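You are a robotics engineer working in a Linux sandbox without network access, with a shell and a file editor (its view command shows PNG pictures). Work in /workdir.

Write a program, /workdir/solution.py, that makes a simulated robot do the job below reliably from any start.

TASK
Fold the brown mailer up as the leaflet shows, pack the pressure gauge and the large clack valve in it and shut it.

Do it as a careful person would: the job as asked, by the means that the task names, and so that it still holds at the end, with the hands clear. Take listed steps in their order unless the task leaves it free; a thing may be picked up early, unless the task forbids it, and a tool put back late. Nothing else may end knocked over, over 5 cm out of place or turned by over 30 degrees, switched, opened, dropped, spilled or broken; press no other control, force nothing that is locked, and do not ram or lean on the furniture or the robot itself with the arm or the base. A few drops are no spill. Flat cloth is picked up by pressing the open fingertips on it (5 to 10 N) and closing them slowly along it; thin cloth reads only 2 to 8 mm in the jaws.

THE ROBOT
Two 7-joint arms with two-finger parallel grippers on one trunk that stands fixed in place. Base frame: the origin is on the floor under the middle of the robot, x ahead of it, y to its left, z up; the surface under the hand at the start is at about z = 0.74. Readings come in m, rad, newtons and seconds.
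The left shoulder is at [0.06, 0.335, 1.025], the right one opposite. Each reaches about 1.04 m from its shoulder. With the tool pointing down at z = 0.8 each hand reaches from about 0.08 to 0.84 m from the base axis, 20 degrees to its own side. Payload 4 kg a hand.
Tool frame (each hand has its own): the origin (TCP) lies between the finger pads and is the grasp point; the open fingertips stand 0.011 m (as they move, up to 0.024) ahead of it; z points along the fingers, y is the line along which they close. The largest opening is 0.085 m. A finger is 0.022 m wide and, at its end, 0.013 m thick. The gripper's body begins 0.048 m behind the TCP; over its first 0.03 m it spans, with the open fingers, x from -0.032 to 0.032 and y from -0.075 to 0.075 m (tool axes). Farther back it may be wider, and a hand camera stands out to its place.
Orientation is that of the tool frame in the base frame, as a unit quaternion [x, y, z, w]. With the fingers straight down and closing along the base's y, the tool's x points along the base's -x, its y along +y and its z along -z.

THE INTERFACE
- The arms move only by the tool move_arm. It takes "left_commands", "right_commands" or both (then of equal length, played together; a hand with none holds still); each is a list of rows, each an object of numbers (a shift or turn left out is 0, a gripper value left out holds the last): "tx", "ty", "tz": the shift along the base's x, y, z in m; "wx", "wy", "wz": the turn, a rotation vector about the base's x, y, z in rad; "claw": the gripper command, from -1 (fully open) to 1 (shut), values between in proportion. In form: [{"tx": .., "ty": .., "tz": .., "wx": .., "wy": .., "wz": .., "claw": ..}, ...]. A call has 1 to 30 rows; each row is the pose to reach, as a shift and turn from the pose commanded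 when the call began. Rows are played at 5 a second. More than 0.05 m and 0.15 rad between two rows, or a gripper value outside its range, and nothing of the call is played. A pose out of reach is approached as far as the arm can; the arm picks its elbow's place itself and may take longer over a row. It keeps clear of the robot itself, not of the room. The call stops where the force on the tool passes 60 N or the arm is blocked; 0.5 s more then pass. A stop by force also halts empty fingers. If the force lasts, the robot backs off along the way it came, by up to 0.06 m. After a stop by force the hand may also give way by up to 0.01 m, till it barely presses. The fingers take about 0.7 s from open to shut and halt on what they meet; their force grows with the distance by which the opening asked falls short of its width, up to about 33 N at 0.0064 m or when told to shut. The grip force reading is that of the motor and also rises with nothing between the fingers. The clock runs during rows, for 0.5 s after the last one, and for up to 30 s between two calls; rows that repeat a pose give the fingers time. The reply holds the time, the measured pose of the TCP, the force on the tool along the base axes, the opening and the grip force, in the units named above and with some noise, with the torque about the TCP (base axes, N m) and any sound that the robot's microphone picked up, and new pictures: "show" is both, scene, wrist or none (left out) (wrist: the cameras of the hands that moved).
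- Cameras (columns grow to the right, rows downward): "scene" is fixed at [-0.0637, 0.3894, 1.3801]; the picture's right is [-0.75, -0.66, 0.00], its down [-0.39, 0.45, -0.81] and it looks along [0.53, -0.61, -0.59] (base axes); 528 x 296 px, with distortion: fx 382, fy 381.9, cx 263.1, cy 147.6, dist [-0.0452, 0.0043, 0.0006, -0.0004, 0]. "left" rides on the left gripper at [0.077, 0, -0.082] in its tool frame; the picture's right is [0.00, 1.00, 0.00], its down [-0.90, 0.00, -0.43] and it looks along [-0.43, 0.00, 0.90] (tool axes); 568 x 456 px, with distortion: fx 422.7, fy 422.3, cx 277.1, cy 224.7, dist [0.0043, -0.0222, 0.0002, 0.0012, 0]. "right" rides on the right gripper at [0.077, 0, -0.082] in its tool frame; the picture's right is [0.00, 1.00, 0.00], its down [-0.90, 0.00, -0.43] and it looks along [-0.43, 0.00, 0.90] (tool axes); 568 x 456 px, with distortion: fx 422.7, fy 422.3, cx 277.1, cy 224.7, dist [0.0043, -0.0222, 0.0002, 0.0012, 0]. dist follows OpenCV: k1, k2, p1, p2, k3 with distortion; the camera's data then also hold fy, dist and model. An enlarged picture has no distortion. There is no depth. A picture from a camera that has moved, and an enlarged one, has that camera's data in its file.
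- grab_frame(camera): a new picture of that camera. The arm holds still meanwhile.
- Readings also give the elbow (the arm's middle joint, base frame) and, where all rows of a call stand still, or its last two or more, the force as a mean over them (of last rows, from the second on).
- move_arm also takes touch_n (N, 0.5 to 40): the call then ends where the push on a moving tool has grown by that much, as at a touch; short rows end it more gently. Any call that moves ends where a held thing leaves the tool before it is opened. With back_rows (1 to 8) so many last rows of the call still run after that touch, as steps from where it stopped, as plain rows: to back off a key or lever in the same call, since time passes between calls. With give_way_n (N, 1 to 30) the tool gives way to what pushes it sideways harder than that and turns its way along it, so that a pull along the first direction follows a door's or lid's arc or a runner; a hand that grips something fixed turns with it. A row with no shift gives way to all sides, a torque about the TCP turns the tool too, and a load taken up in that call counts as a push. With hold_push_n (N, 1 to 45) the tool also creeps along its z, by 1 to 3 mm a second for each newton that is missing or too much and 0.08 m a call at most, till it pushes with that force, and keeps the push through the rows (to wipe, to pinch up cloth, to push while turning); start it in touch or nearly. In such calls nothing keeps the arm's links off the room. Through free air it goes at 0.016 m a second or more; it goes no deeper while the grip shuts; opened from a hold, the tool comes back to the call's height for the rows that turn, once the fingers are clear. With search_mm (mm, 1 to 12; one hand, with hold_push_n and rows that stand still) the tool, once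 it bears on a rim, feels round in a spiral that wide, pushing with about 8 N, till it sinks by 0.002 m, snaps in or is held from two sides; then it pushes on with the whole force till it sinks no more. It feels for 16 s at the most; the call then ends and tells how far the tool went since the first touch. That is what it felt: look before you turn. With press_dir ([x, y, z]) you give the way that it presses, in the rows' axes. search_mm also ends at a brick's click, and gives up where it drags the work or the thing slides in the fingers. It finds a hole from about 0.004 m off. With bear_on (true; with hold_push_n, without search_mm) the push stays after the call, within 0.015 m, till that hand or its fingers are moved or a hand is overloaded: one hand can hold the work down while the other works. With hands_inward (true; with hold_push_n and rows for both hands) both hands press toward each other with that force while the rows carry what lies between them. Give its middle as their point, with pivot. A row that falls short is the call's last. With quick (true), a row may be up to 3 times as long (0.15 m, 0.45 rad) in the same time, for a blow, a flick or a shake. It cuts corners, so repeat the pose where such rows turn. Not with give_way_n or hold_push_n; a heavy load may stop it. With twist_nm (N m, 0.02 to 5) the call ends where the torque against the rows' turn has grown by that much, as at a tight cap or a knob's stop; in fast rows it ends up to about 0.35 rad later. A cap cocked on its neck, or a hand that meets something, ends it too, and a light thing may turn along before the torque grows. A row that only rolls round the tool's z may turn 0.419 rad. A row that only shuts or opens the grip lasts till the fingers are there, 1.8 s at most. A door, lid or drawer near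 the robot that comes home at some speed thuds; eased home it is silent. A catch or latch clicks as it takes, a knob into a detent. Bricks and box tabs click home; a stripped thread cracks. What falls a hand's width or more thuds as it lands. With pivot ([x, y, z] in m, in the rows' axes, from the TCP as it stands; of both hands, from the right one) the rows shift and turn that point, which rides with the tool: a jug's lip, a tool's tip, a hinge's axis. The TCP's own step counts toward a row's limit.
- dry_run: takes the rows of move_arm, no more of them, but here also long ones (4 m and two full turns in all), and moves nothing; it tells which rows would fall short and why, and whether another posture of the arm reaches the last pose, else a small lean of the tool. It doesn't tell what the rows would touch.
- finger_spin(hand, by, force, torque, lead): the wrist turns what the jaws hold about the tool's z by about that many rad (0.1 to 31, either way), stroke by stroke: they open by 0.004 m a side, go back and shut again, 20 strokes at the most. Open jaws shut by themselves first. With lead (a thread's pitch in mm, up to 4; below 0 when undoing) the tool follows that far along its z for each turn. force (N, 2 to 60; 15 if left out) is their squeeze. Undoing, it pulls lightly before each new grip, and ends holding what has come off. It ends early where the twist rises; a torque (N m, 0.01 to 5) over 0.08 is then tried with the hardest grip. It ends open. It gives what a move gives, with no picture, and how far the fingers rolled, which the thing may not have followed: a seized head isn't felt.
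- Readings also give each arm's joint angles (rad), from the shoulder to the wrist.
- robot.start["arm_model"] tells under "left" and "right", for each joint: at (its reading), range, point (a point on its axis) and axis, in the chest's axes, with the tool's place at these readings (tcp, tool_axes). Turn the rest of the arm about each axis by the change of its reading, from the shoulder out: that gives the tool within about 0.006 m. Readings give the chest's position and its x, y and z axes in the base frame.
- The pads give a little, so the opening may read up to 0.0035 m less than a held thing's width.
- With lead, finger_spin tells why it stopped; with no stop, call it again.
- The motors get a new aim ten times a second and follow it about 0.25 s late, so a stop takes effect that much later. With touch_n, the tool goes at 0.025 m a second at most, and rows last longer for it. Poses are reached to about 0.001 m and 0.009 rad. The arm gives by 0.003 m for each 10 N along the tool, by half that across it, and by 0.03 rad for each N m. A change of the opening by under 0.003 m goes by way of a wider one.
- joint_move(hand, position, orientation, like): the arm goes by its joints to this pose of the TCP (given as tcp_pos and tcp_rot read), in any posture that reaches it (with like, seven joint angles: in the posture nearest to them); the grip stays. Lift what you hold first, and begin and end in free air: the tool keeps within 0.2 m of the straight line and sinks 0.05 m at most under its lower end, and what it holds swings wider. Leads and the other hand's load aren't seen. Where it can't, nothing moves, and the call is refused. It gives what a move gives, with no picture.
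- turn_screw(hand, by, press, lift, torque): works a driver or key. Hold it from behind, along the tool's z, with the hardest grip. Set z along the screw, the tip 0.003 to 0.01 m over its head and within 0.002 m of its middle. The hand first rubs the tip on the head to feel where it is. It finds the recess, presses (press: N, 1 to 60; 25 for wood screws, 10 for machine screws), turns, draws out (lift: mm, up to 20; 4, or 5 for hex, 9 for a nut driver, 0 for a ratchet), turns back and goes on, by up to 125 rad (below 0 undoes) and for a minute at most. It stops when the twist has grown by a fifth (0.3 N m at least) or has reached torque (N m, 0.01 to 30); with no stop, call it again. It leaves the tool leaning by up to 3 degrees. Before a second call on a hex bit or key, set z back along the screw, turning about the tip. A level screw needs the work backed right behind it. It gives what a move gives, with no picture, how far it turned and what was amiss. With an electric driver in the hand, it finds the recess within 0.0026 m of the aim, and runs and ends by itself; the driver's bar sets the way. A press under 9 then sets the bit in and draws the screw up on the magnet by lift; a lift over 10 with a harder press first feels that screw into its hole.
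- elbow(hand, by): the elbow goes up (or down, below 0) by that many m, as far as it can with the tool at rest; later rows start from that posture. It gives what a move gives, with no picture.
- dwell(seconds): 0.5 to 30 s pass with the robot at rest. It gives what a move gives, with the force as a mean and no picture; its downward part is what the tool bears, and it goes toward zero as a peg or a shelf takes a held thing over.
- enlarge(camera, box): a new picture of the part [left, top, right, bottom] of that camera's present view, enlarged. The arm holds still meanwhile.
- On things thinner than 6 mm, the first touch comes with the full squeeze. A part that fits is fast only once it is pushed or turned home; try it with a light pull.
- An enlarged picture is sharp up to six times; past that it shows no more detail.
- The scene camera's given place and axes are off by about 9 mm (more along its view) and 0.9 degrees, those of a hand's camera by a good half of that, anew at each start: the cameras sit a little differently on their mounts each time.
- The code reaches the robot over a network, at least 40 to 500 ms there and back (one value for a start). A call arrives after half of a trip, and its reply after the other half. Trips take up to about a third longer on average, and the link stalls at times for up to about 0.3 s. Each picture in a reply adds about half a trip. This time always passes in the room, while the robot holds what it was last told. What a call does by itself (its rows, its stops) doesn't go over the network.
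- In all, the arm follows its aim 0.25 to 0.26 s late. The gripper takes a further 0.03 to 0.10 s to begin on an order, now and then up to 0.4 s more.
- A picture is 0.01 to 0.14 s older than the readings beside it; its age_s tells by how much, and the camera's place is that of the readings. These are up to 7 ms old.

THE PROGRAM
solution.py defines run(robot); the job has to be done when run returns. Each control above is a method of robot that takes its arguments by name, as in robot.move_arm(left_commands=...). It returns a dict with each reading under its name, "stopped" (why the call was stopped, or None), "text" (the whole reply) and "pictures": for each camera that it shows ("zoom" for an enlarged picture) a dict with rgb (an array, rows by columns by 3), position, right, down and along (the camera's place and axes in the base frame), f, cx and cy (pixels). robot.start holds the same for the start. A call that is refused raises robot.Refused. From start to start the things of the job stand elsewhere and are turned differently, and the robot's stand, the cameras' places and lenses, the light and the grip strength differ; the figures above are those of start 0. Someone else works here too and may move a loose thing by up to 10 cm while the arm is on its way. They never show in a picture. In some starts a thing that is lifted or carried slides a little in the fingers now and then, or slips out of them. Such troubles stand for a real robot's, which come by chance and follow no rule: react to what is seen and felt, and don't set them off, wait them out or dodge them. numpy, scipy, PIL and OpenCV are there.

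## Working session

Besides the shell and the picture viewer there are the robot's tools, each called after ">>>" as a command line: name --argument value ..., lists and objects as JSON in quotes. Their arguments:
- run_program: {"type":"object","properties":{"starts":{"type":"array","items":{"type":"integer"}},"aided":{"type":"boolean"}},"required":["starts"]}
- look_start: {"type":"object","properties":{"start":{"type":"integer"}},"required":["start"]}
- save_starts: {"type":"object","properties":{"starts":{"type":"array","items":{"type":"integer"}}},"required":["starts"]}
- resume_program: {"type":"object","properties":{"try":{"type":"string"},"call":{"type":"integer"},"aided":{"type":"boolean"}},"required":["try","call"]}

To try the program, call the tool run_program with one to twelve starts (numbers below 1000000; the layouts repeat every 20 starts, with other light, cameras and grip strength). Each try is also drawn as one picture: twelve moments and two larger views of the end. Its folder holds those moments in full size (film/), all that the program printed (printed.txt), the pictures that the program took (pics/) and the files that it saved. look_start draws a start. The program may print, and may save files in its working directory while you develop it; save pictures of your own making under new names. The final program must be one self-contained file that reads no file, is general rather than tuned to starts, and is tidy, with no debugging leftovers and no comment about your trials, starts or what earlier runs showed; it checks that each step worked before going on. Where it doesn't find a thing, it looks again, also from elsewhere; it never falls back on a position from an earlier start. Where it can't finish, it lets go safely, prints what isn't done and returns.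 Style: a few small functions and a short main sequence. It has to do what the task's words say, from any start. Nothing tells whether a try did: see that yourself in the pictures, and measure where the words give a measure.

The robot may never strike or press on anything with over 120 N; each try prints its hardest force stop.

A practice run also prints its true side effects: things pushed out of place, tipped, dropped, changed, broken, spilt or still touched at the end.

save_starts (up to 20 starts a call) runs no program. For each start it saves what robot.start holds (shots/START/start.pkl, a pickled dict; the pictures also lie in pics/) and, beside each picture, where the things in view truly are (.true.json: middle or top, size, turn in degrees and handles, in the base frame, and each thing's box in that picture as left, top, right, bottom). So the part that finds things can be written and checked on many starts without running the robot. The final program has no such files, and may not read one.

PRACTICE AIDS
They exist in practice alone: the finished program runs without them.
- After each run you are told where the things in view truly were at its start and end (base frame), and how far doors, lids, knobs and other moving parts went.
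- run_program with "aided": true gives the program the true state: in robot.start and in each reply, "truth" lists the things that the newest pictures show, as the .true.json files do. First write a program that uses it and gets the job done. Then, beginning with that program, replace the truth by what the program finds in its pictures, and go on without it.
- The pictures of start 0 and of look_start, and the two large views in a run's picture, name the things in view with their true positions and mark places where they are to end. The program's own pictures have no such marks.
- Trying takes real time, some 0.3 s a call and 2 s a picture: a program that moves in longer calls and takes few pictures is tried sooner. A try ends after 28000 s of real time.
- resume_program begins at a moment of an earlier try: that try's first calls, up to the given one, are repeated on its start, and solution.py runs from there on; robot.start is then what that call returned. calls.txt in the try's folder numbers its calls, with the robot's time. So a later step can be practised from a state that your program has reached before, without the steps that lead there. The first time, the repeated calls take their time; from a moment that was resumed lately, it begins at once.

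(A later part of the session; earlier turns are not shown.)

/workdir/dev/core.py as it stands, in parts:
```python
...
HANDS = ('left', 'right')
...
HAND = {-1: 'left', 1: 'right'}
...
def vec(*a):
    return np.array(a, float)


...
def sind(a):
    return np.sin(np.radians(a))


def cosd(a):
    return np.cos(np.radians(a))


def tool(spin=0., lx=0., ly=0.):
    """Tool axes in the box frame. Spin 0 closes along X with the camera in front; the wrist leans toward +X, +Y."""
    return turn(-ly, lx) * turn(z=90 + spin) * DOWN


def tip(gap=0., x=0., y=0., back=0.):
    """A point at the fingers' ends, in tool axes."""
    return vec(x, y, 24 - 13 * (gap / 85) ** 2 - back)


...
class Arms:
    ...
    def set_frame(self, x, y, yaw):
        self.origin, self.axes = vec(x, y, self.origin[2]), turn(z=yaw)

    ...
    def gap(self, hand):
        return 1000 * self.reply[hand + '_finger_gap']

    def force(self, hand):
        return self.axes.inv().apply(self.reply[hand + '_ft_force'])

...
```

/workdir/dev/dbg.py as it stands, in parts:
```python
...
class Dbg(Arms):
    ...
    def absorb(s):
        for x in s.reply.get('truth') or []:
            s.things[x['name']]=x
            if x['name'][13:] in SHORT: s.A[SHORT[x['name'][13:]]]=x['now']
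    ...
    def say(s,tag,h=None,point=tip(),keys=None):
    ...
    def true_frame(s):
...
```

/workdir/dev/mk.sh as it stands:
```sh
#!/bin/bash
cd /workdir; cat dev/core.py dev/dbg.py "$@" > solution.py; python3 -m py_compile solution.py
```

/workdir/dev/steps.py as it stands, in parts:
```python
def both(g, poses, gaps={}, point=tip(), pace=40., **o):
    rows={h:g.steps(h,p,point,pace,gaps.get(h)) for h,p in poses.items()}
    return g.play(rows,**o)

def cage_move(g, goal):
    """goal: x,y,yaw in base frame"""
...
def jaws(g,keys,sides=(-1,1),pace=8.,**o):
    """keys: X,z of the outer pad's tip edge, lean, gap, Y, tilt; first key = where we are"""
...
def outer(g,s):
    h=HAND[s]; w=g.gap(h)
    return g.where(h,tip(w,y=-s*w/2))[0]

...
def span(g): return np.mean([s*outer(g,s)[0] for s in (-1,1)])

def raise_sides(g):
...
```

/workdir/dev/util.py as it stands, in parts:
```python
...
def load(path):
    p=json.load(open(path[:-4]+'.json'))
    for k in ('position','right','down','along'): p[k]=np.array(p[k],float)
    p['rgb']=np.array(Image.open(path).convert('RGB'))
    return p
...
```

```bash
cd /workdir && cat dev/geo.py dev/chk.py dev/t3.py dev/view.py dev/sheet.py dev/util.py; ls runs | tail -5; cat runs/041_start10/printed.txt | tail -40; tail -5 runs/041_start10/calls.txt
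```

```text
import numpy as np, cv2
from scipy.spatial.transform import Rotation as Rot
from scipy.spatial import ConvexHull
from PIL import Image
def mir(P,s): return [(s*x,y) for x,y in P]
def rectp(x,y0,y1): return [(-x,y0),(x,y0),(x,y1),(-x,y1)]
# name: parent, hinge point, outward dir, outline (mm, flat)
PAN={'base':(None,None,None,rectp(84,-51.5,51.5)),
 'F':('base',(0,-51.5),(0,-1),rectp(82,-110.5,-51.5)),
 'B':('base',(0,51.5),(0,1),rectp(82,51.5,112)),
 'L':('B',(0,112),(0,1),rectp(73,112,211)),
 'T':('L',(0,211),(0,1),[(-68,211),(68,211),(68,245),(63,258),(50,264),(-50,264),(-63,258),(-68,245)])}
for k,s in (('l',-1),('r',1)):
    PAN[k+'fe']=('F',(s*81.5,0),(s,0),mir([(81.5,-55),(123,-55),(127,-59),(127,-93),(104,-107),(81.5,-108.5)],s))
    PAN[k+'be']=('B',(s*81.5,0),(s,0),mir([(81.5,55),(123,55),(127,59),(127,93),(104,107),(81.5,108.5)],s))
    PAN[k+'o']=('base',(s*84,0),(s,0),mir([(84,-52),(90,-53),(144.5,-53),(144.5,53),(90,53),(84,52)],s))
    PAN[k+'t']=(k+'o',(s*144.5,0),(s,0),mir([(144.5,-49),(151,-49),(151,49),(144.5,49)],s))
    PAN[k+'i']=(k+'t',(s*151,0),(s,0),mir([(151,-49),(207,-46.5),(207,46.5),(151,49)],s))
    PAN[k+'w']=('L',(s*73,0),(s,0),mir([(73,113.5),(85,117),(100,128),(112,142),(121,157),(121,186),(73,204)],s))
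def transforms(A):
    T={'base':(Rot.identity(),np.zeros(3))}
    for k,(par,h,d,_) in PAN.items():
        if par is None: continue
        R=Rot.from_rotvec(np.cross([*d,0],[0,0,1])*np.radians(A.get(k,0))); h=np.array([*h,1.5])
        Rp,tp=T[par]; T[k]=(Rp*R,Rp.apply(h-R.apply(h))+tp)
    return T
def panels(A,R0=Rot.identity(),t0=np.zeros(3)):
    T=transforms(A); out={}
    for k,(R,t) in T.items():
        V=np.array([(x,y,z) for x,y in PAN[k][3] for z in (0,3)],float)
        out[k]=R0.apply(R.apply(V)+t)+t0
    return out
def bx(x0,x1,y0,y1,z0,z1): return np.array([(x,y,z) for x in (x0,x1) for y in (y0,y1) for z in (z0,z1)],float)
def cyl(r,z0,z1): return np.array([(r*np.cos(a),r*np.sin(a),z) for a in np.arange(12)*np.pi/6 for z in (z0,z1)])
def tipz(gap):
    y=gap/2+ (55.4-42.5)-13.2; return 24-57.2+np.sqrt(57.2**2-y*y)*1.0 if False else 24-13*(57.2-np.sqrt(57.2**2-(gap/2*0.87)**2))/13.55
def hand(p,R,gap=0):
    """p: TCP in mm"""
    z=tipz(gap); g=gap/2; P={}
    for s in (-1,1):
        m=np.array([1,s,1]); k='+' if s>0 else '-'
        P['pad'+k]=bx(-11,11,g,g+7.5,z-37.5,z)*m
        P['back'+k]=bx(-7.5,7.5,g+7,g+13,z-45,z-6)*m
        P['knob'+k]=bx(-7.5,7.5,g+7,g+30,z-57,z-44)*m
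        P['knuckle'+k]=np.vstack([bx(-14,14,g+1,g+13,z-48,z-39),bx(-19.5,19.5,7,19,-83,-71)])*m
        P['link'+k]=np.vstack([bx(-13,13,62,75,-44,-34),bx(-13,13,56,68,-93,-83)])*m
    P['palm']=np.vstack([bx(-14,14,-15,15,-49,-48),bx(-14,14,-42,42,-100,-78)])
    P['body']=cyl(38,-330,-100); P['cam']=bx(35,96,-13,13,-118,-83); P['block']=bx(-54,-33,-15,15,-119,-83); P['vis']=bx(30,78,-47,47,-165,-135)
    return {k:R.apply(v)+p for k,v in P.items()}
def samples(V):
    H=ConvexHull(V); pts=[V]
    for s in H.simplices:
        for a,b in ((0,1),(1,2),(0,2)):
            n=max(2,int(np.linalg.norm(V[s[a]]-V[s[b]])/3)); pts.append(np.linspace(V[s[a]],V[s[b]],n))
    return np.vstack(pts),H.equations
def clearance(A,B,n=3):
    SA={k:samples(v) for k,v in A.items()}; SB={k:samples(v) for k,v in B.items()}; out=[]
    for a,(pa,ea) in SA.items():
        for b,(pb,eb) in SB.items():
            if np.max(np.maximum(A[a].min(0)-B[b].max(0),B[b].min(0)-A[a].max(0)))>40: continue
            d=min((pa@eb[:,:3].T+eb[:,3]).max(1).min(),(pb@ea[:,:3].T+ea[:,3]).max(1).min())
            out.append((round(float(d),1),a,b))
    return sorted(out)[:n]
def render(groups,az=-60,el=25,centre=(0,0,60),scale=1.1,size=(520,400),text=''):
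    a,e=np.radians([az,el]); fw=-np.array([np.cos(e)*np.cos(a),np.cos(e)*np.sin(a),np.sin(e)]); rt=np.array([-np.sin(a),np.cos(a),0]); dn=np.cross(fw,rt)
    W,H=size; img=np.full((H,W,3),235,np.uint8); zb=np.full((H,W),1e9); ids=np.zeros((H,W),int); n=0
    for items,col in groups:
        for k,V in items.items():
            Hh=ConvexHull(V); Q=(V-centre)@np.array([rt,dn,fw]).T; uv=Q[:,:2]*scale+[W/2,H/2]; n+=1
            for s,eq in zip(Hh.simplices,Hh.equations):
                nz=eq[:3]@fw
                if nz>-1e-3: continue
                x0,y0=np.maximum(np.floor(uv[s].min(0)),0).astype(int); x1,y1=np.minimum(np.ceil(uv[s].max(0))+1,[W,H]).astype(int)
                if x1<=x0 or y1<=y0: continue
                m=np.zeros((y1-y0,x1-x0),np.uint8); cv2.fillConvexPoly(m,np.round((uv[s]-[x0,y0])*16).astype(np.int32),1,shift=4)
                xx,yy=np.meshgrid(np.arange(x0,x1),np.arange(y0,y1))
                z=Q[s[0],2]-((xx-uv[s[0],0])*(eq[:3]@rt)+(yy-uv[s[0],1])*(eq[:3]@dn))/scale/nz
                z=np.clip(z,Q[s,2].min(),Q[s,2].max())
                ok=(m>0)&(z<zb[y0:y1,x0:x1]); zb[y0:y1,x0:x1][ok]=z[ok]; ids[y0:y1,x0:x1][ok]=n
                img[y0:y1,x0:x1][ok]=np.array(col)*(0.62+0.38*(eq[:3]@[0.35,-0.5,0.79]))
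    img[1:][ids[1:]!=ids[:-1]]=30; img[:,1:][ids[:,1:]!=ids[:,:-1]]=30
    cv2.putText(img,text,(4,14),0,0.42,(200,0,0)); return img
def scene(A,hands,R0=Rot.identity(),t0=np.zeros(3)):
    return [(panels(A,R0,t0),(225,175,125))]+[(h,c) for h,c in zip(hands,((130,160,230),(140,220,150)))]
def grid(ims,cols=3,out='my/a.png'):
    while len(ims)%cols: ims.append(ims[0]*0)
    Image.fromarray(np.vstack([np.hstack(ims[i:i+cols]) for i in range(0,len(ims),cols)])).save(out)
import sys; sys.path.insert(0,'dev')
from geo import hand,panels,clearance,render,scene,grid
from core import *
def H(p,R,gap=0,point=None):
    point=tip(gap) if point is None else point
    return hand(vec(*p)-R.apply(point),R,gap)
def sub(d,drop): return {k:v for k,v in d.items() if not k.startswith(drop)}
from chk import *
A=dict(F=61,B=61,lfe=90,lbe=90,rfe=75,rbe=75,lo=90,lt=57,li=123,ro=55,rt=5,ri=95)
P=panels(A)
for ya,yb in ((0,33),(-12,28),(-15,25),(15,-25)):
  a=H([-81,ya,16],tool(0),10)
  for sp,lx,ly in [(0,40,0),(0,30,10),(0,30,20),(0,45,10),(-90,40,0),(-90,45,15),(0,20,25),(-90,25,25),(0,30,-20)]:
    b=H([-75,yb,70],tool(sp,lx,ly),0)
    print(ya,yb,sp,lx,ly,clearance(a,b,1),clearance(sub(b,('pad','back')),P,1))
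"""view.py RUN 'tags or indices' az el [scale] : draw logged states"""
import sys,glob,pickle; sys.path.insert(0,'dev')
from geo import *
run=sorted(glob.glob('runs/*'))[-1] if sys.argv[1]=='-' else glob.glob('runs/'+sys.argv[1]+'*')[0]
L=pickle.load(open(run+'/log.pkl','rb'))
sel=eval('L['+sys.argv[2]+']') if ':' in sys.argv[2] else [L[int(i)] for i in sys.argv[2].split(',')]
views=eval(sys.argv[3]) if len(sys.argv)>3 else [(-70,25)]
sc=float(sys.argv[4]) if len(sys.argv)>4 else 1.2
cen=eval(sys.argv[5]) if len(sys.argv)>5 else (0,0,70)
ims=[]
for e in sel:
    hs=[hand(np.array(e[h][0])*1000,Rot.from_quat(e[h][1]),e[h][2]*1000) for h in ('left','right')]
    R0=Rot.from_euler('z',e['yaw'],degrees=True); t0=np.array(e['pos'])
    P=panels(e['A'],R0,t0)
    print(e['n'],e['tag'],'L',clearance(hs[0],P,2),'R',clearance(hs[1],P,2),'LR',clearance(hs[0],hs[1],1))
    for az,el in views: ims.append(render(scene(e['A'],hs,R0,t0),az,el,centre=cen,scale=sc,text='%d %s'%(e['n'],e['tag'])))
grid(ims)
import sys,glob,os
from PIL import Image,ImageDraw
def sheet(fs,out='my/a.png',cols=3,w=528):
    ims=[Image.open(f).convert('RGB') for f in fs]
    ims=[i.resize((w,int(i.height*w/i.width))) for i in ims]
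    h=max(i.height for i in ims)
    S=Image.new('RGB',(w*cols,h*((len(ims)+cols-1)//cols)))
    for k,(i,f) in enumerate(zip(ims,fs)):
        ImageDraw.Draw(i).text((3,3),os.path.basename(f),fill=(255,255,0)); S.paste(i,(w*(k%cols),h*(k//cols)))
    S.save(out)
if __name__=='__main__':
    run=sorted(glob.glob('runs/*'))[-1] if sys.argv[1]=='-' else glob.glob('runs/'+sys.argv[1]+'*')[0]
    fs=[f for f in sorted(glob.glob(run+'/pics/*'+(sys.argv[2] if len(sys.argv)>2 else 'zoom')+'*.png')) if '/000_' not in f]
    if len(sys.argv)>3: fs=eval('fs['+sys.argv[3]+']')
    print(run,len(fs)); sheet(fs,cols=int(sys.argv[4]) if len(sys.argv)>4 else 3)
import numpy as np, json, glob, cv2
from PIL import Image
def load(path):
    p=json.load(open(path[:-4]+'.json'))
    for k in ('position','right','down','along'): p[k]=np.array(p[k],float)
    p['rgb']=np.array(Image.open(path).convert('RGB'))
    return p
def project(p,P):
    d=np.asarray(P)-p['position']
    z=d@p['along']; x=d@p['right']/z; y=d@p['down']/z
    if p.get('dist') is not None:
        k1,k2,p1,p2,k3=p['dist']; r2=x*x+y*y; k=1+k1*r2+k2*r2*r2+k3*r2**3
        x,y=x*k+2*p1*x*y+p2*(r2+2*x*x), y*k+p1*(r2+2*y*y)+2*p2*x*y
    return np.stack([p['cx']+p['f']*x,p['cy']+p.get('fy',p['f'])*y],-1)
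def rect(p,c,yaw,x0,x1,y0,y1,res,z=0.743):
    X,Y=np.meshgrid(np.arange(x0,x1,res),np.arange(y1,y0,-res))
    a=np.radians(yaw)
    P=np.stack([c[0]+X*np.cos(a)-Y*np.sin(a),c[1]+X*np.sin(a)+Y*np.cos(a),X*0+z],-1)
    uv=project(p,P).astype(np.float32)
    return cv2.remap(p['rgb'],uv[...,0],uv[...,1],cv2.INTER_CUBIC)
037_start10
038_start10
039_start10
040_start10
041_start10
#18 to 33 t93 c39 r -41,227,93.5 f -0.4,1.8,1.0 | B=33 F=78 L=3 lt=2 box 0,0,1/0/0
#19 to 50 t96 c40 r -40,189,141.9 f 1.0,1.0,0.1 | B=45 F=78 L=7 T=2 lt=2 box 0,0,1/0/0
#20 to 70 t98 c41 r -41,124,185.6 f 0.3,1.2,1.1 | B=62 F=78 L=10 T=3 lbe=-3 lt=2 box 0,0,1/0/0
#21 to 90 t100 c42 r -40,51,204.1 f 0.3,-0.2,0.0 | B=83 F=78 L=10 T=3 lbe=-11 lt=2 box 0,0,1/0/0
#22 to 105 t103 c43 r -34,21,121.8 f 0.3,1.2,-0.1 | B=101 F=78 L=7 lbe=-18 lt=2 box 0,0,1/0/0
#23 to 128 t105 c44 r -25,19,46.8 f 0.0,1.0,3.3 | B=127 F=78 lbe=-24 lt=2 box 0,0,-0/0/0
   stopped: stopped in row 1 (right hand): the force on the tool changed by as much as 
#24 stop t117 c45 r -21,15,37.3 f 0.8,1.1,0.3 | B=137 F=78 lbe=-24 lt=2 rbe=-4 box 0,0,1/0/0
#25 off t121 c46 r -39,169,262.4 f -0.1,0.3,-0.6 | B=78 F=78 lbe=-11 lt=2 box 0,0,1/0/0
   frame 408.6 -117.3 -87.4 n6
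#26 ear t134 c49 r 64,-23,15.7 f 0.3,1.0,0.8 | B=78 F=77 lbe=-11 lt=2 rfe=138 box -0,0,1/0/0
#27 off t136 c50 r 176,-26,71.5 f 0.2,0.3,0.4 | B=78 F=77 lbe=-11 lt=2 rfe=78 box -0,0,1/0/0
#28 ear t145 c52 r 64,22,16.4 f 0.4,-0.5,-0.6 | B=76 F=77 lbe=-11 lt=2 rbe=136 rfe=78 box -0,0,1/0/0
#29 off t147 c53 r 176,25,71.5 f 0.4,-0.1,0.2 | B=76 F=77 lbe=-11 lt=2 rbe=78 rfe=68 box -0,0,1/0/0
   stopped: stopped in row 1 (right hand): the force on the tool changed by as much as 
   frame 408.6 -117.4 -87.5 n5
#30 ear t164 c60 l -63,-23,14.9 f -0.9,0.2,0.5 | B=74 F=77 lbe=-11 lfe=137 rbe=77 rfe=68 rt=2 box -0,0,-0/0/0
#31 off t167 c61 l -174,-25,69.4 f 0.2,0.3,-0.1 | B=74 F=77 lbe=-11 lfe=78 rbe=77 rfe=68 rt=2 box -0,0,-0/0/0
#32 ear t176 c63 l -63,23,15.1 f -0.1,0.0,-0.1 | B=77 F=77 lbe=139 lfe=78 rbe=77 rfe=68 rt=2 box -0,-1,-0/0/0
#33 off t178 c64 l -174,24,70.2 f -0.2,-0.7,0.7 | B=77 F=77 lbe=79 lfe=66 rbe=77 rfe=68 rt=2 box -0,-1,-0/0/0
   frame 408.6 -117.2 -87.2 n5
   pads -212.6,0.3 gap 85.2 | 212.6,0.7 gap 85.7 |
#34 edge t188 c70 l -169,1,-10.5 f -8.8,-0.9,3.0 r 169,-1,-9.8 f 8.7,-0.6,0.6 | B=77 F=77 lbe=79 lfe=66 rbe=77 rfe=68 box -0,0,1/0/0
   pads -192.6,46.1 gap 85.2 | 192.9,47.5 gap 85.7 |
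#35 lift t192 c71 l -149,-0,36.3 f -5.5,-0.6,3.0 r 149,-0,37.2 f 4.6,-0.5,3.0 | B=77 F=77 lbe=79 lfe=66 li=32 lt=15 rbe=77 rfe=68 ri=31 rt=17 box -0,0,-0/0/0
   pads -210.1,1.9 gap 85.2 | 210.6,1.5 gap 85.0 |
#36 released t194 c72 l -167,0,-7.9 f -2.5,0.0,-0.6 r 167,0,-8.1 f 2.2,0.4,0.3 | B=77 F=77 lbe=79 lfe=66 li=12 rbe=77 rfe=68 ri=11 rt=4 box 1,0,1/0/0
   pads -197.0,26.9 gap 85.2 | 196.3,25.9 gap 85.0 |
#37 50 t198 c74 l -154,1,17.1 f -4.3,-0.2,2.3 r 153,-0,16.0 f 4.4,-1.0,1.6 | B=77 F=77 lbe=79 lfe=66 li=29 lt=12 rbe=77 rfe=68 ri=28 rt=14 box 1,0,-0/0/0
   pads -151.4,29.8 gap 2.9 | 151.7,29.8 gap 3.2 |
#38 pinch t202 c75 l -150,-0,29.8 f -3.8,-0.3,1.3 r 150,-0,29.8 f 4.7,-0.2,0.3 | B=77 F=77 lbe=78 lfe=66 li=73 lo=7 lt=10 rbe=77 rfe=68 ri=71 ro=7 rt=13 box -0,1,-0/0/0
   pads -107.3,84.1 gap 2.9 | 108.9,83.6 gap 3.2 |
#39 link t206 c76 l -106,-0,84.1 f -3.2,-0.0,4.9 r 107,0,83.6 f 3.5,-0.8,6.8 | B=77 F=77 lbe=82 lfe=80 li=20 lo=70 rbe=82 rfe=80 ri=19 ro=69 rt=3 box 1,1,-0/0/0
   pads -137.6,61.7 gap 2.9 | 138.4,62.0 gap 3.2 |
#40 back t208 c77 l -136,-0,61.7 f -4.6,1.7,3.2 r 137,0,62.0 f 4.3,-1.4,3.8 | B=77 F=77 lbe=79 lfe=78 li=50 lo=37 lt=4 rbe=78 rfe=78 ri=47 ro=38 rt=7 box 1,1,-0/0/0
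   pads -180.8,125.4 gap 60.4 | 182.5,124.6 gap 60.3 |
#41 open t212 c78 l -150,-0,121.7 f -0.3,-0.3,-0.7 r 152,-0,120.7 f -1.3,0.3,0.3 | B=77 F=77 lbe=79 lfe=78 li=44 lo=33 lt=3 rbe=77 rfe=78 ri=40 ro=33 rt=6 box -0,1,-0/0/0
   pads -222.7,29.3 gap 60.4 | 222.6,29.6 gap 60.3 |
#42 outside t215 c79 l -194,-0,40.3 f -0.3,0.1,-0.5 r 194,0,40.6 f 0.3,-0.1,-0.5 | B=77 F=77 lbe=79 lfe=78 li=44 lo=33 lt=3 rbe=77 rfe=78 ri=40 ro=33 rt=6 box -0,1,-0/0/0
[ 0.2 -0.7  1.2]
78 202.4 s move_arm
79 206.3 s move_arm
80 208.0 s move_arm
81 212.3 s move_arm
82 215.0 s move_arm
```

View /workdir/start0/pics/000_scene.png

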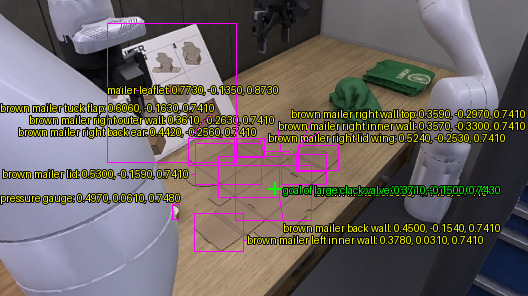

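```bash
cd /workdir && python3 -c "
import json,glob
f=sorted(glob.glob('shots/10/pics/*.true.json'))
print(f)
d=json.load(open(f[-1]))
d=d if isinstance(d,list) else d.get('things',d)
for x in d:
    if 'mailer' in x['name'] or 'goal' in x['name'] or 'gauge' in x['name'] or 'valve' in x['name']: print({k:v for k,v in x.items() if k!='box'})
" | cut -c1-330; ls runs/041_start10; ls my | head -50
```

```text
['shots/10/pics/000_left.true.json', 'shots/10/pics/000_right.true.json', 'shots/10/pics/000_scene.true.json']
{'name': 'brown mailer', 'centre': [0.492, -0.15, 0.741], 'size': [0.166, 0.103, 0.003], 'yaw': -96.0, 'tilt': 0, 'foot_top_z': [0.74, 0.743]}
{'name': 'pressure gauge', 'centre': [0.338, 0.173, 0.748], 'size': [0.038, 0.052, 0.017], 'yaw': 37.0, 'tilt': 0, 'foot_top_z': [0.74, 0.757]}
{'name': 'brown mailer inside', 'top': [0.496, -0.151, 0.743], 'size': [0.122, 0.076], 'yaw': -96.0}
{'name': 'large clack valve', 'centre': [0.559, 0.204, 0.749], 'size': [0.046, 0.033, 0.018], 'yaw': -147.0, 'tilt': 0, 'foot_top_z': [0.74, 0.758]}
{'name': 'brown mailer back wall', 'centre': [0.574, -0.158, 0.741], 'moves': 'turns', 'axis': [-0.1, -1.0, 0.0], 'pivot': [0.543, -0.155, 0.741], 'now': -0.0, 'shut_open': [90.0, 0.0]}
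{'name': 'brown mailer right outer wall', 'centre': [0.481, -0.264, 0.741], 'moves': 'turns', 'axis': [-1.0, 0.1, 0.0], 'pivot': [0.484, -0.233, 0.741], 'now': -0.0, 'shut_open': [90.0, 0.0]}
{'name': 'brown mailer right back ear', 'centre': [0.562, -0.26, 0.741], 'handles': [[0.557, -0.277, 0.741]], 'moves': 'turns', 'axis': [-1.0, 0.1, 0.0], 'pivot': [0.567, -0.238, 0.741], 'now': 0.0, 'shut_open': [90.0, 0.0]}
{'name': 'brown mailer front wall', 'centre': [0.411, -0.142, 0.741], 'moves': 'turns', 'axis': [0.1, 1.0, 0.0], 'pivot': [0.441, -0.145, 0.741], 'now': 0.0, 'shut_open': [90.0, 0.0]}
{'name': 'brown mailer right wall top', 'centre': [0.478, -0.298, 0.741], 'moves': 'turns', 'axis': [-1.0, 0.1, 0.0], 'pivot': [0.478, -0.294, 0.741], 'now': -0.0, 'shut_open': [90.0, 0.0]}
{'name': 'brown mailer right front ear', 'centre': [0.402, -0.244, 0.741], 'handles': [[0.404, -0.262, 0.741]], 'moves': 'turns', 'axis': [-1.0, 0.1, 0.0], 'pivot': [0.402, -0.222, 0.741], 'now': -0.0, 'shut_open': [90.0, 0.0]}
{'name': 'brown mailer right inner wall', 'centre': [0.474, -0.33, 0.741], 'handles': [[0.472, -0.353, 0.741]], 'moves': 'turns', 'axis': [-1.0, 0.1, 0.0], 'pivot': [0.477, -0.301, 0.741], 'now': -0.0, 'shut_open': [90.0, 0.0]}
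{'name': 'brown mailer left inner wall', 'centre': [0.51, 0.03, 0.741], 'handles': [[0.512, 0.052, 0.741]], 'moves': 'turns', 'axis': [1.0, -0.1, 0.0], 'pivot': [0.507, 0.0, 0.741], 'now': -0.0, 'shut_open': [90.0, 0.0]}
{'name': 'brown mailer lid', 'centre': [0.654, -0.166, 0.741], 'moves': 'turns', 'axis': [-0.1, -1.0, 0.0], 'pivot': [0.604, -0.161, 0.741], 'now': -0.0, 'shut_open': [90.0, 0.0]}
{'name': 'brown mailer right lid wing', 'centre': [0.645, -0.26, 0.741], 'handles': [[0.652, -0.283, 0.741]], 'moves': 'turns', 'axis': [-1.0, 0.1, 0.0], 'pivot': [0.645, -0.238, 0.741], 'now': 0.0, 'shut_open': [90.0, 0.0]}
calls.txt
film
film.png
log.pkl
pics
printed.txt
solution.py
a.png
b.png
scenes0.png
scenes1.png
```

```bash
cd /workdir
cat > dev/g1.py <<'E'
K='lo lt li ro rt ri'
def tell(g,tag,keys=K):
    g.say(tag+' pads '+' '.join('%.1f,%.1f/%.0f'%(*outer(g,s)[[0,2]],g.gap(HAND[s])) for s in (-1,1)),keys=keys)
def run(robot):
    g=Dbg(robot); g.set_frame(408.6,-117.2,-87.2)
    IN=dict(hold_push_n=4.,hands_inward=True)
    jaws(g,[(213,0,4,85)]*7,**IN); tell(g,'edge')
    for a0 in range(0,72,9):
        X=span(g)
        jaws(g,[(X+68*(cosd(a)-cosd(a0)),68*sind(a),4,85) for a in np.linspace(a0,a0+9,5)],**IN); tell(g,'lift')
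E
dev/mk.sh dev/steps.py dev/g1.py; sed -n 68,75p runs/041_start10/calls.txt
```

```text
68 179.4 s move_arm
69 180.5 s move_arm
70 183.8 s move_arm
71 185.2 s move_arm
72 186.6 s move_arm
73 188.3 s move_arm
74 191.8 s move_arm
75 194.4 s move_arm
```

>>> resume_program --try "041_start10" --call 72 --aided true

```text
start 10: the program ran to its end; ended at 197 s after 9 calls; force stops 0; side effects: none; picture: runs/042_start10/film.png
truly, at the start (base frame, m): brown mailer middle [0.492, -0.15, 0.741], turned -96.0 degrees; pressure gauge middle [0.338, 0.173, 0.748], turned 37.0 degrees; brown mailer inside top [0.496, -0.151, 0.743], turned -96.0 degrees; large clack valve middle [0.559, 0.204, 0.749], turned -147.0 degrees; brown mailer back wall middle [0.574, -0.158, 0.741], turned to -0.0 degrees (shut 90.0, open 0.0); whistle bowl middle [0.577, 0.395, 0.799], turned -90.0 degrees; brown mailer right outer wall middle [0.481, -0.264, 0.741], turned to -0.0 degrees (shut 90.0, open 0.0); brown mailer right back ear middle [0.562, -0.26, 0.741], turned to 0.0 degrees (shut 90.0, open 0.0); whistle disc middle [0.509, 0.393, 0.758], turned -90.0 degrees; brown mailer front wall middle [0.411, -0.142, 0.741], turned to 0.0 degrees (shut 90.0, open 0.0); brown mailer right wall top middle [0.478, -0.298, 0.741], turned to -0.0 degrees (shut 90.0, open 0.0); brown mailer right front ear middle [0.402, -0.244, 0.741], turned to -0.0 degrees (shut 90.0, open 0.0); brown mailer right inner wall middle [0.474, -0.33, 0.741], turned to -0.0 degrees (shut 90.0, open 0.0); brown mailer left inner wall middle [0.51, 0.03, 0.741], turned to -0.0 degrees (shut 90.0, open 0.0); brown mailer lid middle [0.654, -0.166, 0.741], turned to -0.0 degrees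 (shut 90.0, open 0.0); brown mailer right lid wing middle [0.645, -0.26, 0.741], turned to 0.0 degrees (shut 90.0, open 0.0)
truly, at the end (base frame, m): brown mailer middle [0.416, -0.112, 0.741], turned -85.0 degrees; pressure gauge middle [0.338, 0.173, 0.748], turned 37.0 degrees; brown mailer inside top [0.42, -0.112, 0.743], turned -85.0 degrees; large clack valve middle [0.559, 0.204, 0.749], turned -147.0 degrees; brown mailer right outer wall middle [0.426, -0.226, 0.742], turned to 0.7 degrees (shut 90.0, open 0.0); brown mailer left outer wall middle [0.407, 0.001, 0.742], turned to 0.0 degrees (shut 90.0, open 0.0); brown mailer right wall top middle [0.429, -0.26, 0.742], turned to 1.2 degrees (shut 90.0, open 0.0); brown mailer right front ear middle [0.344, -0.221, 0.742], turned to 0.1 degrees (shut 90.0, open 0.0); brown mailer left wall top middle [0.404, 0.035, 0.742], turned to -0.0 degrees (shut 90.0, open 0.0); brown mailer left back ear middle [0.487, -0.004, 0.748], turned to -1.1 degrees (shut 90.0, open 0.0); brown mailer right back ear middle [0.504, -0.208, 0.748], turned to -1.0 degrees (shut 90.0, open 0.0); brown mailer right inner wall middle [0.431, -0.292, 0.744], turned to 1.1 degrees (shut 90.0, open 0.0); brown mailer front wall middle [0.335, -0.119, 0.742], turned to 0.1 degrees (shut 90.0, open 0.0); brown mailer back wall middle [0.497, -0.106, 0.749], turned to 14.3 degrees (shut 90.0, open 0.0); brown mailer left inner wall middle [0.401, 0.068, 0.742], turned to -0.0 degrees (shut 90.0, open 0.0); brown mailer left lid wing middle [0.567, -0.005, 0.769], turned to 0.4 degrees (shut 90.0, open 0.0)
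truly, parts that move: brown mailer back wall turns from 90 (shut) to 0 (open) degrees: -0 at the start, -0 to 50.3 on the way, 14.3 at the end; brown mailer right outer wall turns from 90 (shut) to 0 (open) degrees: -0 at the start, -0.3 to 2.9 on the way, 0.7 at the end; brown mailer right back ear turns from 90 (shut) to 0 (open) degrees: 0 at the start, -1.3 to 0.1 on the way, -1 at the end; brown mailer front wall turns from 90 (shut) to 0 (open) degrees: 0 at the start, -0.1 to 11.9 on the way, 0.1 at the end; brown mailer right wall top turns from 90 (shut) to 0 (open) degrees: -0 at the start, -1 to 1.7 on the way, 1.2 at the end; brown mailer right front ear turns from 90 (shut) to 0 (open) degrees: -0 at the start, -0.1 to 0.1 on the way, 0.1 at the end; brown mailer right inner wall turns from 90 (shut) to 0 (open) degrees: -0 at the start, -0 to 1.3 on the way, 1.1 at the end; brown mailer left inner wall turns from 90 (shut) to 0 (open) degrees: -0 at the start, -0 to 0.2 on the way, -0 at the end
#0 edge pads -210.9,2.4/86 210.2,0.3/85 t185 c1 l -167,0,-8.1 f -5.9,-1.1,9.4 r 167,0,-9.7 f 1.7,-1.5,-0.2 | li=-0 lo=0 lt=-0 ri=1 ro=0 rt=-1 box -3,9,1/2/0
#1 lift pads -206.9,6.0/85 208.7,10.7/85 t186 c2 l -163,-1,-3.2 f -0.3,-0.9,-0.5 r 165,-0,0.8 f -0.6,0.2,-0.9 | li=-0 lo=0 lt=-0 ri=1 ro=1 rt=1 box -5,8,-0/2/0
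#2 lift pads -198.0,21.4/85 198.8,20.7/85 t188 c3 l -155,0,11.5 f 0.5,0.2,0.0 r 155,-0,10.6 f -0.3,0.2,0.1 | li=-0 lo=0 lt=-0 ri=1 ro=1 rt=1 box -5,8,-0/2/0
#3 lift pads -188.4,30.5/85 187.7,31.0/85 t189 c4 l -145,-1,20.5 f -0.2,-0.8,-0.4 r 144,0,21.2 f -0.8,-1.1,-0.5 | li=-0 lo=0 lt=-0 ri=1 ro=1 rt=1 box -5,8,-0/2/0
#4 lift pads -175.4,40.5/85 175.6,39.4/85 t190 c5 l -132,0,30.2 f -0.2,-0.4,0.3 r 132,0,29.6 f 0.4,0.2,-0.1 | li=-0 lo=0 lt=-0 ri=1 ro=1 rt=1 box -5,8,-0/2/0
#5 lift pads -161.6,47.8/85 162.6,48.7/85 t192 c6 l -118,0,37.9 f -0.5,0.7,0.0 r 119,0,38.6 f -0.2,0.5,-0.5 | li=-0 lo=0 lt=-0 ri=1 ro=1 rt=1 box -5,8,-0/2/0
#6 lift pads -147.9,54.6/85 146.7,55.5/85 t193 c7 l -105,0,44.8 f 1.1,0.1,-0.3 r 103,-0,45.4 f -0.4,0.0,0.6 | li=-0 lo=0 lt=-0 ri=1 ro=1 rt=1 box -5,8,-0/2/0
#7 lift pads -131.7,61.0/85 131.3,59.9/85 t195 c8 l -88,-0,50.5 f 0.4,-0.7,0.4 r 88,0,50.1 f -1.0,0.8,0.3 | li=-0 lo=0 lt=-0 ri=1 ro=1 rt=1 box -5,8,-0/2/0
#8 lift pads -117.3,63.2/85 117.4,63.9/84 t196 c9 l -74,1,53.6 f -4.6,0.8,0.2 r 74,-0,54.2 f 4.4,-1.1,0.2 | li=-0 lo=0 lt=-0 ri=1 ro=1 rt=1 box -5,8,-0/2/0
```

```bash
cd /workdir
cat > dev/g1.py <<'E'
K='lo lt li ro rt ri'
def tell(g,tag,keys=K):
    g.absorb()
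    print(tag,' '.join('%.1f,%.1f/%.0f f%.1f,%.1f'%(*outer(g,s)[[0,2]],g.gap(HAND[s]),*g.force(HAND[s])[[0,2]]) for s in (-1,1)),'|',' '.join('%s=%.0f'%(k,g.A[k]) for k in keys.split()),'t%.0f'%g.reply['time'])
def run(robot):
    g=Dbg(robot); g.true_frame()
    cage_move(g,(400,-100,-90)); g.true_frame()
    both(g,{HAND[s]:[(vec(s*178,0,100),tool(0,s*4))] for s in (-1,1)},{h:85 for h in HANDS},tip(85),show='both'); g.true_frame()
    jaws(g,[(220,95,4,85),(219,8,4,85)],pace=30)
    jaws(g,[(219,8,4,85),(219,0,4,85),(219,0,4,85),(213,0,4,85)])
    IN=dict(hold_push_n=4.,hands_inward=True)
    jaws(g,[(213,0,4,85)]*7,**IN); tell(g,'edge')
    for a0 in range(0,72,9):
        X=span(g)
        jaws(g,[(X+68*(cosd(a)-cosd(a0)),68*sind(a),4,85) for a in np.linspace(a0,a0+9,5)],**IN); tell(g,'lift')
E
dev/mk.sh dev/steps.py dev/g1.py
```

```text
(no output)
```

>>> run_program --starts '[10]' --aided true

```text
start 10: the program ran to its end; ended at 25 s after 15 calls; force stops 0; side effects: none; picture: runs/043_start10/film.png
truly, at the start (base frame, m): brown mailer middle [0.492, -0.15, 0.741], turned -96.0 degrees; pressure gauge middle [0.338, 0.173, 0.748], turned 37.0 degrees; brown mailer inside top [0.496, -0.151, 0.743], turned -96.0 degrees; large clack valve middle [0.559, 0.204, 0.749], turned -147.0 degrees; brown mailer back wall middle [0.574, -0.158, 0.741], turned to -0.0 degrees (shut 90.0, open 0.0); whistle bowl middle [0.577, 0.395, 0.799], turned -90.0 degrees; brown mailer right outer wall middle [0.481, -0.264, 0.741], turned to -0.0 degrees (shut 90.0, open 0.0); brown mailer right back ear middle [0.562, -0.26, 0.741], turned to 0.0 degrees (shut 90.0, open 0.0); whistle disc middle [0.509, 0.393, 0.758], turned -90.0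 degrees; brown mailer front wall middle [0.411, -0.142, 0.741], turned to 0.0 degrees (shut 90.0, open 0.0); brown mailer right wall top middle [0.478, -0.298, 0.741], turned to -0.0 degrees (shut 90.0, open 0.0); brown mailer right front ear middle [0.402, -0.244, 0.741], turned to -0.0 degrees (shut 90.0, open 0.0); brown mailer right inner wall middle [0.474, -0.33, 0.741], turned to -0.0 degrees (shut 90.0, open 0.0); brown mailer left inner wall middle [0.51, 0.03, 0.741], turned to -0.0 degrees (shut 90.0, open 0.0); brown mailer lid middle [0.654, -0.166, 0.741], turned to -0.0 degrees (shut 90.0, open 0.0); brown mailer right lid wing middle [0.645, -0.26, 0.741], turned to 0.0 degrees (shut 90.0, open 0.0)
truly, at the end (base frame, m): brown mailer middle [0.424, -0.117, 0.742], turned -90.0 degrees; pressure gauge middle [0.338, 0.173, 0.748], turned 37.0 degrees; brown mailer inside top [0.428, -0.117, 0.743], turned -90.0 degrees; large clack valve middle [0.559, 0.204, 0.749], turned -147.0 degrees; brown mailer right outer wall middle [0.424, -0.231, 0.742], turned to -0.0 degrees (shut 90.0, open 0.0); brown mailer left outer wall middle [0.425, -0.003, 0.742], turned to -0.0 degrees (shut 90.0, open 0.0); brown mailer left wall top middle [0.426, 0.031, 0.742], turned to 3.7 degrees (shut 90.0, open 0.0); brown mailer right wall top middle [0.423, -0.265, 0.742], turned to 4.8 degrees (shut 90.0, open 0.0); brown mailer left inner wall middle [0.426, 0.064, 0.744], turned to -0.5 degrees (shut 90.0, open 0.0); brown mailer right inner wall middle [0.423, -0.298, 0.744], turned to -1.3 degrees (shut 90.0, open 0.0); brown mailer right front ear middle [0.343, -0.219, 0.742], turned to 0.0 degrees (shut 90.0, open 0.0); brown mailer left back ear middle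 [0.506, -0.015, 0.742], turned to 0.0 degrees (shut 90.0, open 0.0); brown mailer left front ear middle [0.345, -0.014, 0.742], turned to 0.1 degrees (shut 90.0, open 0.0); brown mailer right back ear middle [0.504, -0.22, 0.742], turned to 0.0 degrees (shut 90.0, open 0.0); brown mailer front wall middle [0.343, -0.116, 0.742], turned to 0.1 degrees (shut 90.0, open 0.0); brown mailer back wall middle [0.507, -0.118, 0.742], turned to -0.0 degrees (shut 90.0, open 0.0)
truly, parts that move: brown mailer back wall turns from 90 (shut) to 0 (open) degrees: -0 at the start, -0 to -0 on the way, -0 at the end; brown mailer right outer wall turns from 90 (shut) to 0 (open) degrees: -0 at the start, -0 to 8.7 on the way, -0 at the end; brown mailer right back ear turns from 90 (shut) to 0 (open) degrees: 0 at the start, 0 to 0 on the way, 0 at the end; brown mailer front wall turns from 90 (shut) to 0 (open) degrees: 0 at the start, -0.1 to 0.1 on the way, 0.1 at the end; brown mailer right wall top turns from 90 (shut) to 0 (open) degrees: -0 at the start, -0 to 19.8 on the way, 4.8 at the end; brown mailer right front ear turns from 90 (shut) to 0 (open) degrees: -0 at the start, -0.1 to -0 on the way, 0 at the end; brown mailer right inner wall turns from 90 (shut) to 0 (open) degrees: -0 at the start, -1.3 to 14.9 on the way, -1.3 at the end; brown mailer left inner wall turns from 90 (shut) to 0 (open) degrees: -0 at the start, -0.5 to 15.2 on the way, -0.5 at the end
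   frame 492.1 -150.0 -95.7 n7
   frame 423.7 -115.4 -90.8 n7
   frame 423.7 -115.5 -90.8 n6
edge -212.9,0.2/85 f-4.2,0.9 212.7,0.3/85 f4.1,-0.4 | lo=-0 lt=-0 li=0 ro=-0 rt=0 ri=0 t13
lift -212.2,10.1/85 f-2.5,-0.1 211.9,10.2/85 f3.2,0.7 | lo=2 lt=2 li=2 ro=2 rt=2 ri=2 t14
lift -210.6,21.3/85 f-3.2,0.7 210.0,21.6/85 f3.6,0.2 | lo=4 lt=5 li=5 ro=4 rt=5 ri=5 t16
lift -207.1,31.1/85 f-2.7,-0.4 208.1,30.9/85 f4.0,0.7 | lo=6 lt=8 li=8 ro=6 rt=8 ri=8 t17
lift -203.9,40.3/85 f-2.7,1.2 203.6,39.9/85 f3.8,1.0 | lo=7 lt=11 li=11 ro=7 rt=11 ri=11 t19
lift -199.7,47.9/85 f-4.5,0.1 199.3,48.7/85 f3.0,1.0 | lo=9 lt=13 li=13 ro=9 rt=14 ri=13 t20
lift -192.6,55.6/85 f-2.6,0.8 193.9,55.2/85 f2.5,1.2 | lo=8 lt=21 li=15 ro=8 rt=20 ri=15 t22
lift -182.7,60.5/85 f-0.3,0.2 182.0,60.7/85 f0.1,0.8 | lo=-0 lt=4 li=-0 ro=-0 rt=5 ri=-1 t23
lift -165.6,63.6/85 f0.1,0.0 166.8,64.2/85 f-0.5,0.7 | lo=-0 lt=4 li=-0 ro=-0 rt=5 ri=-1 t25
```

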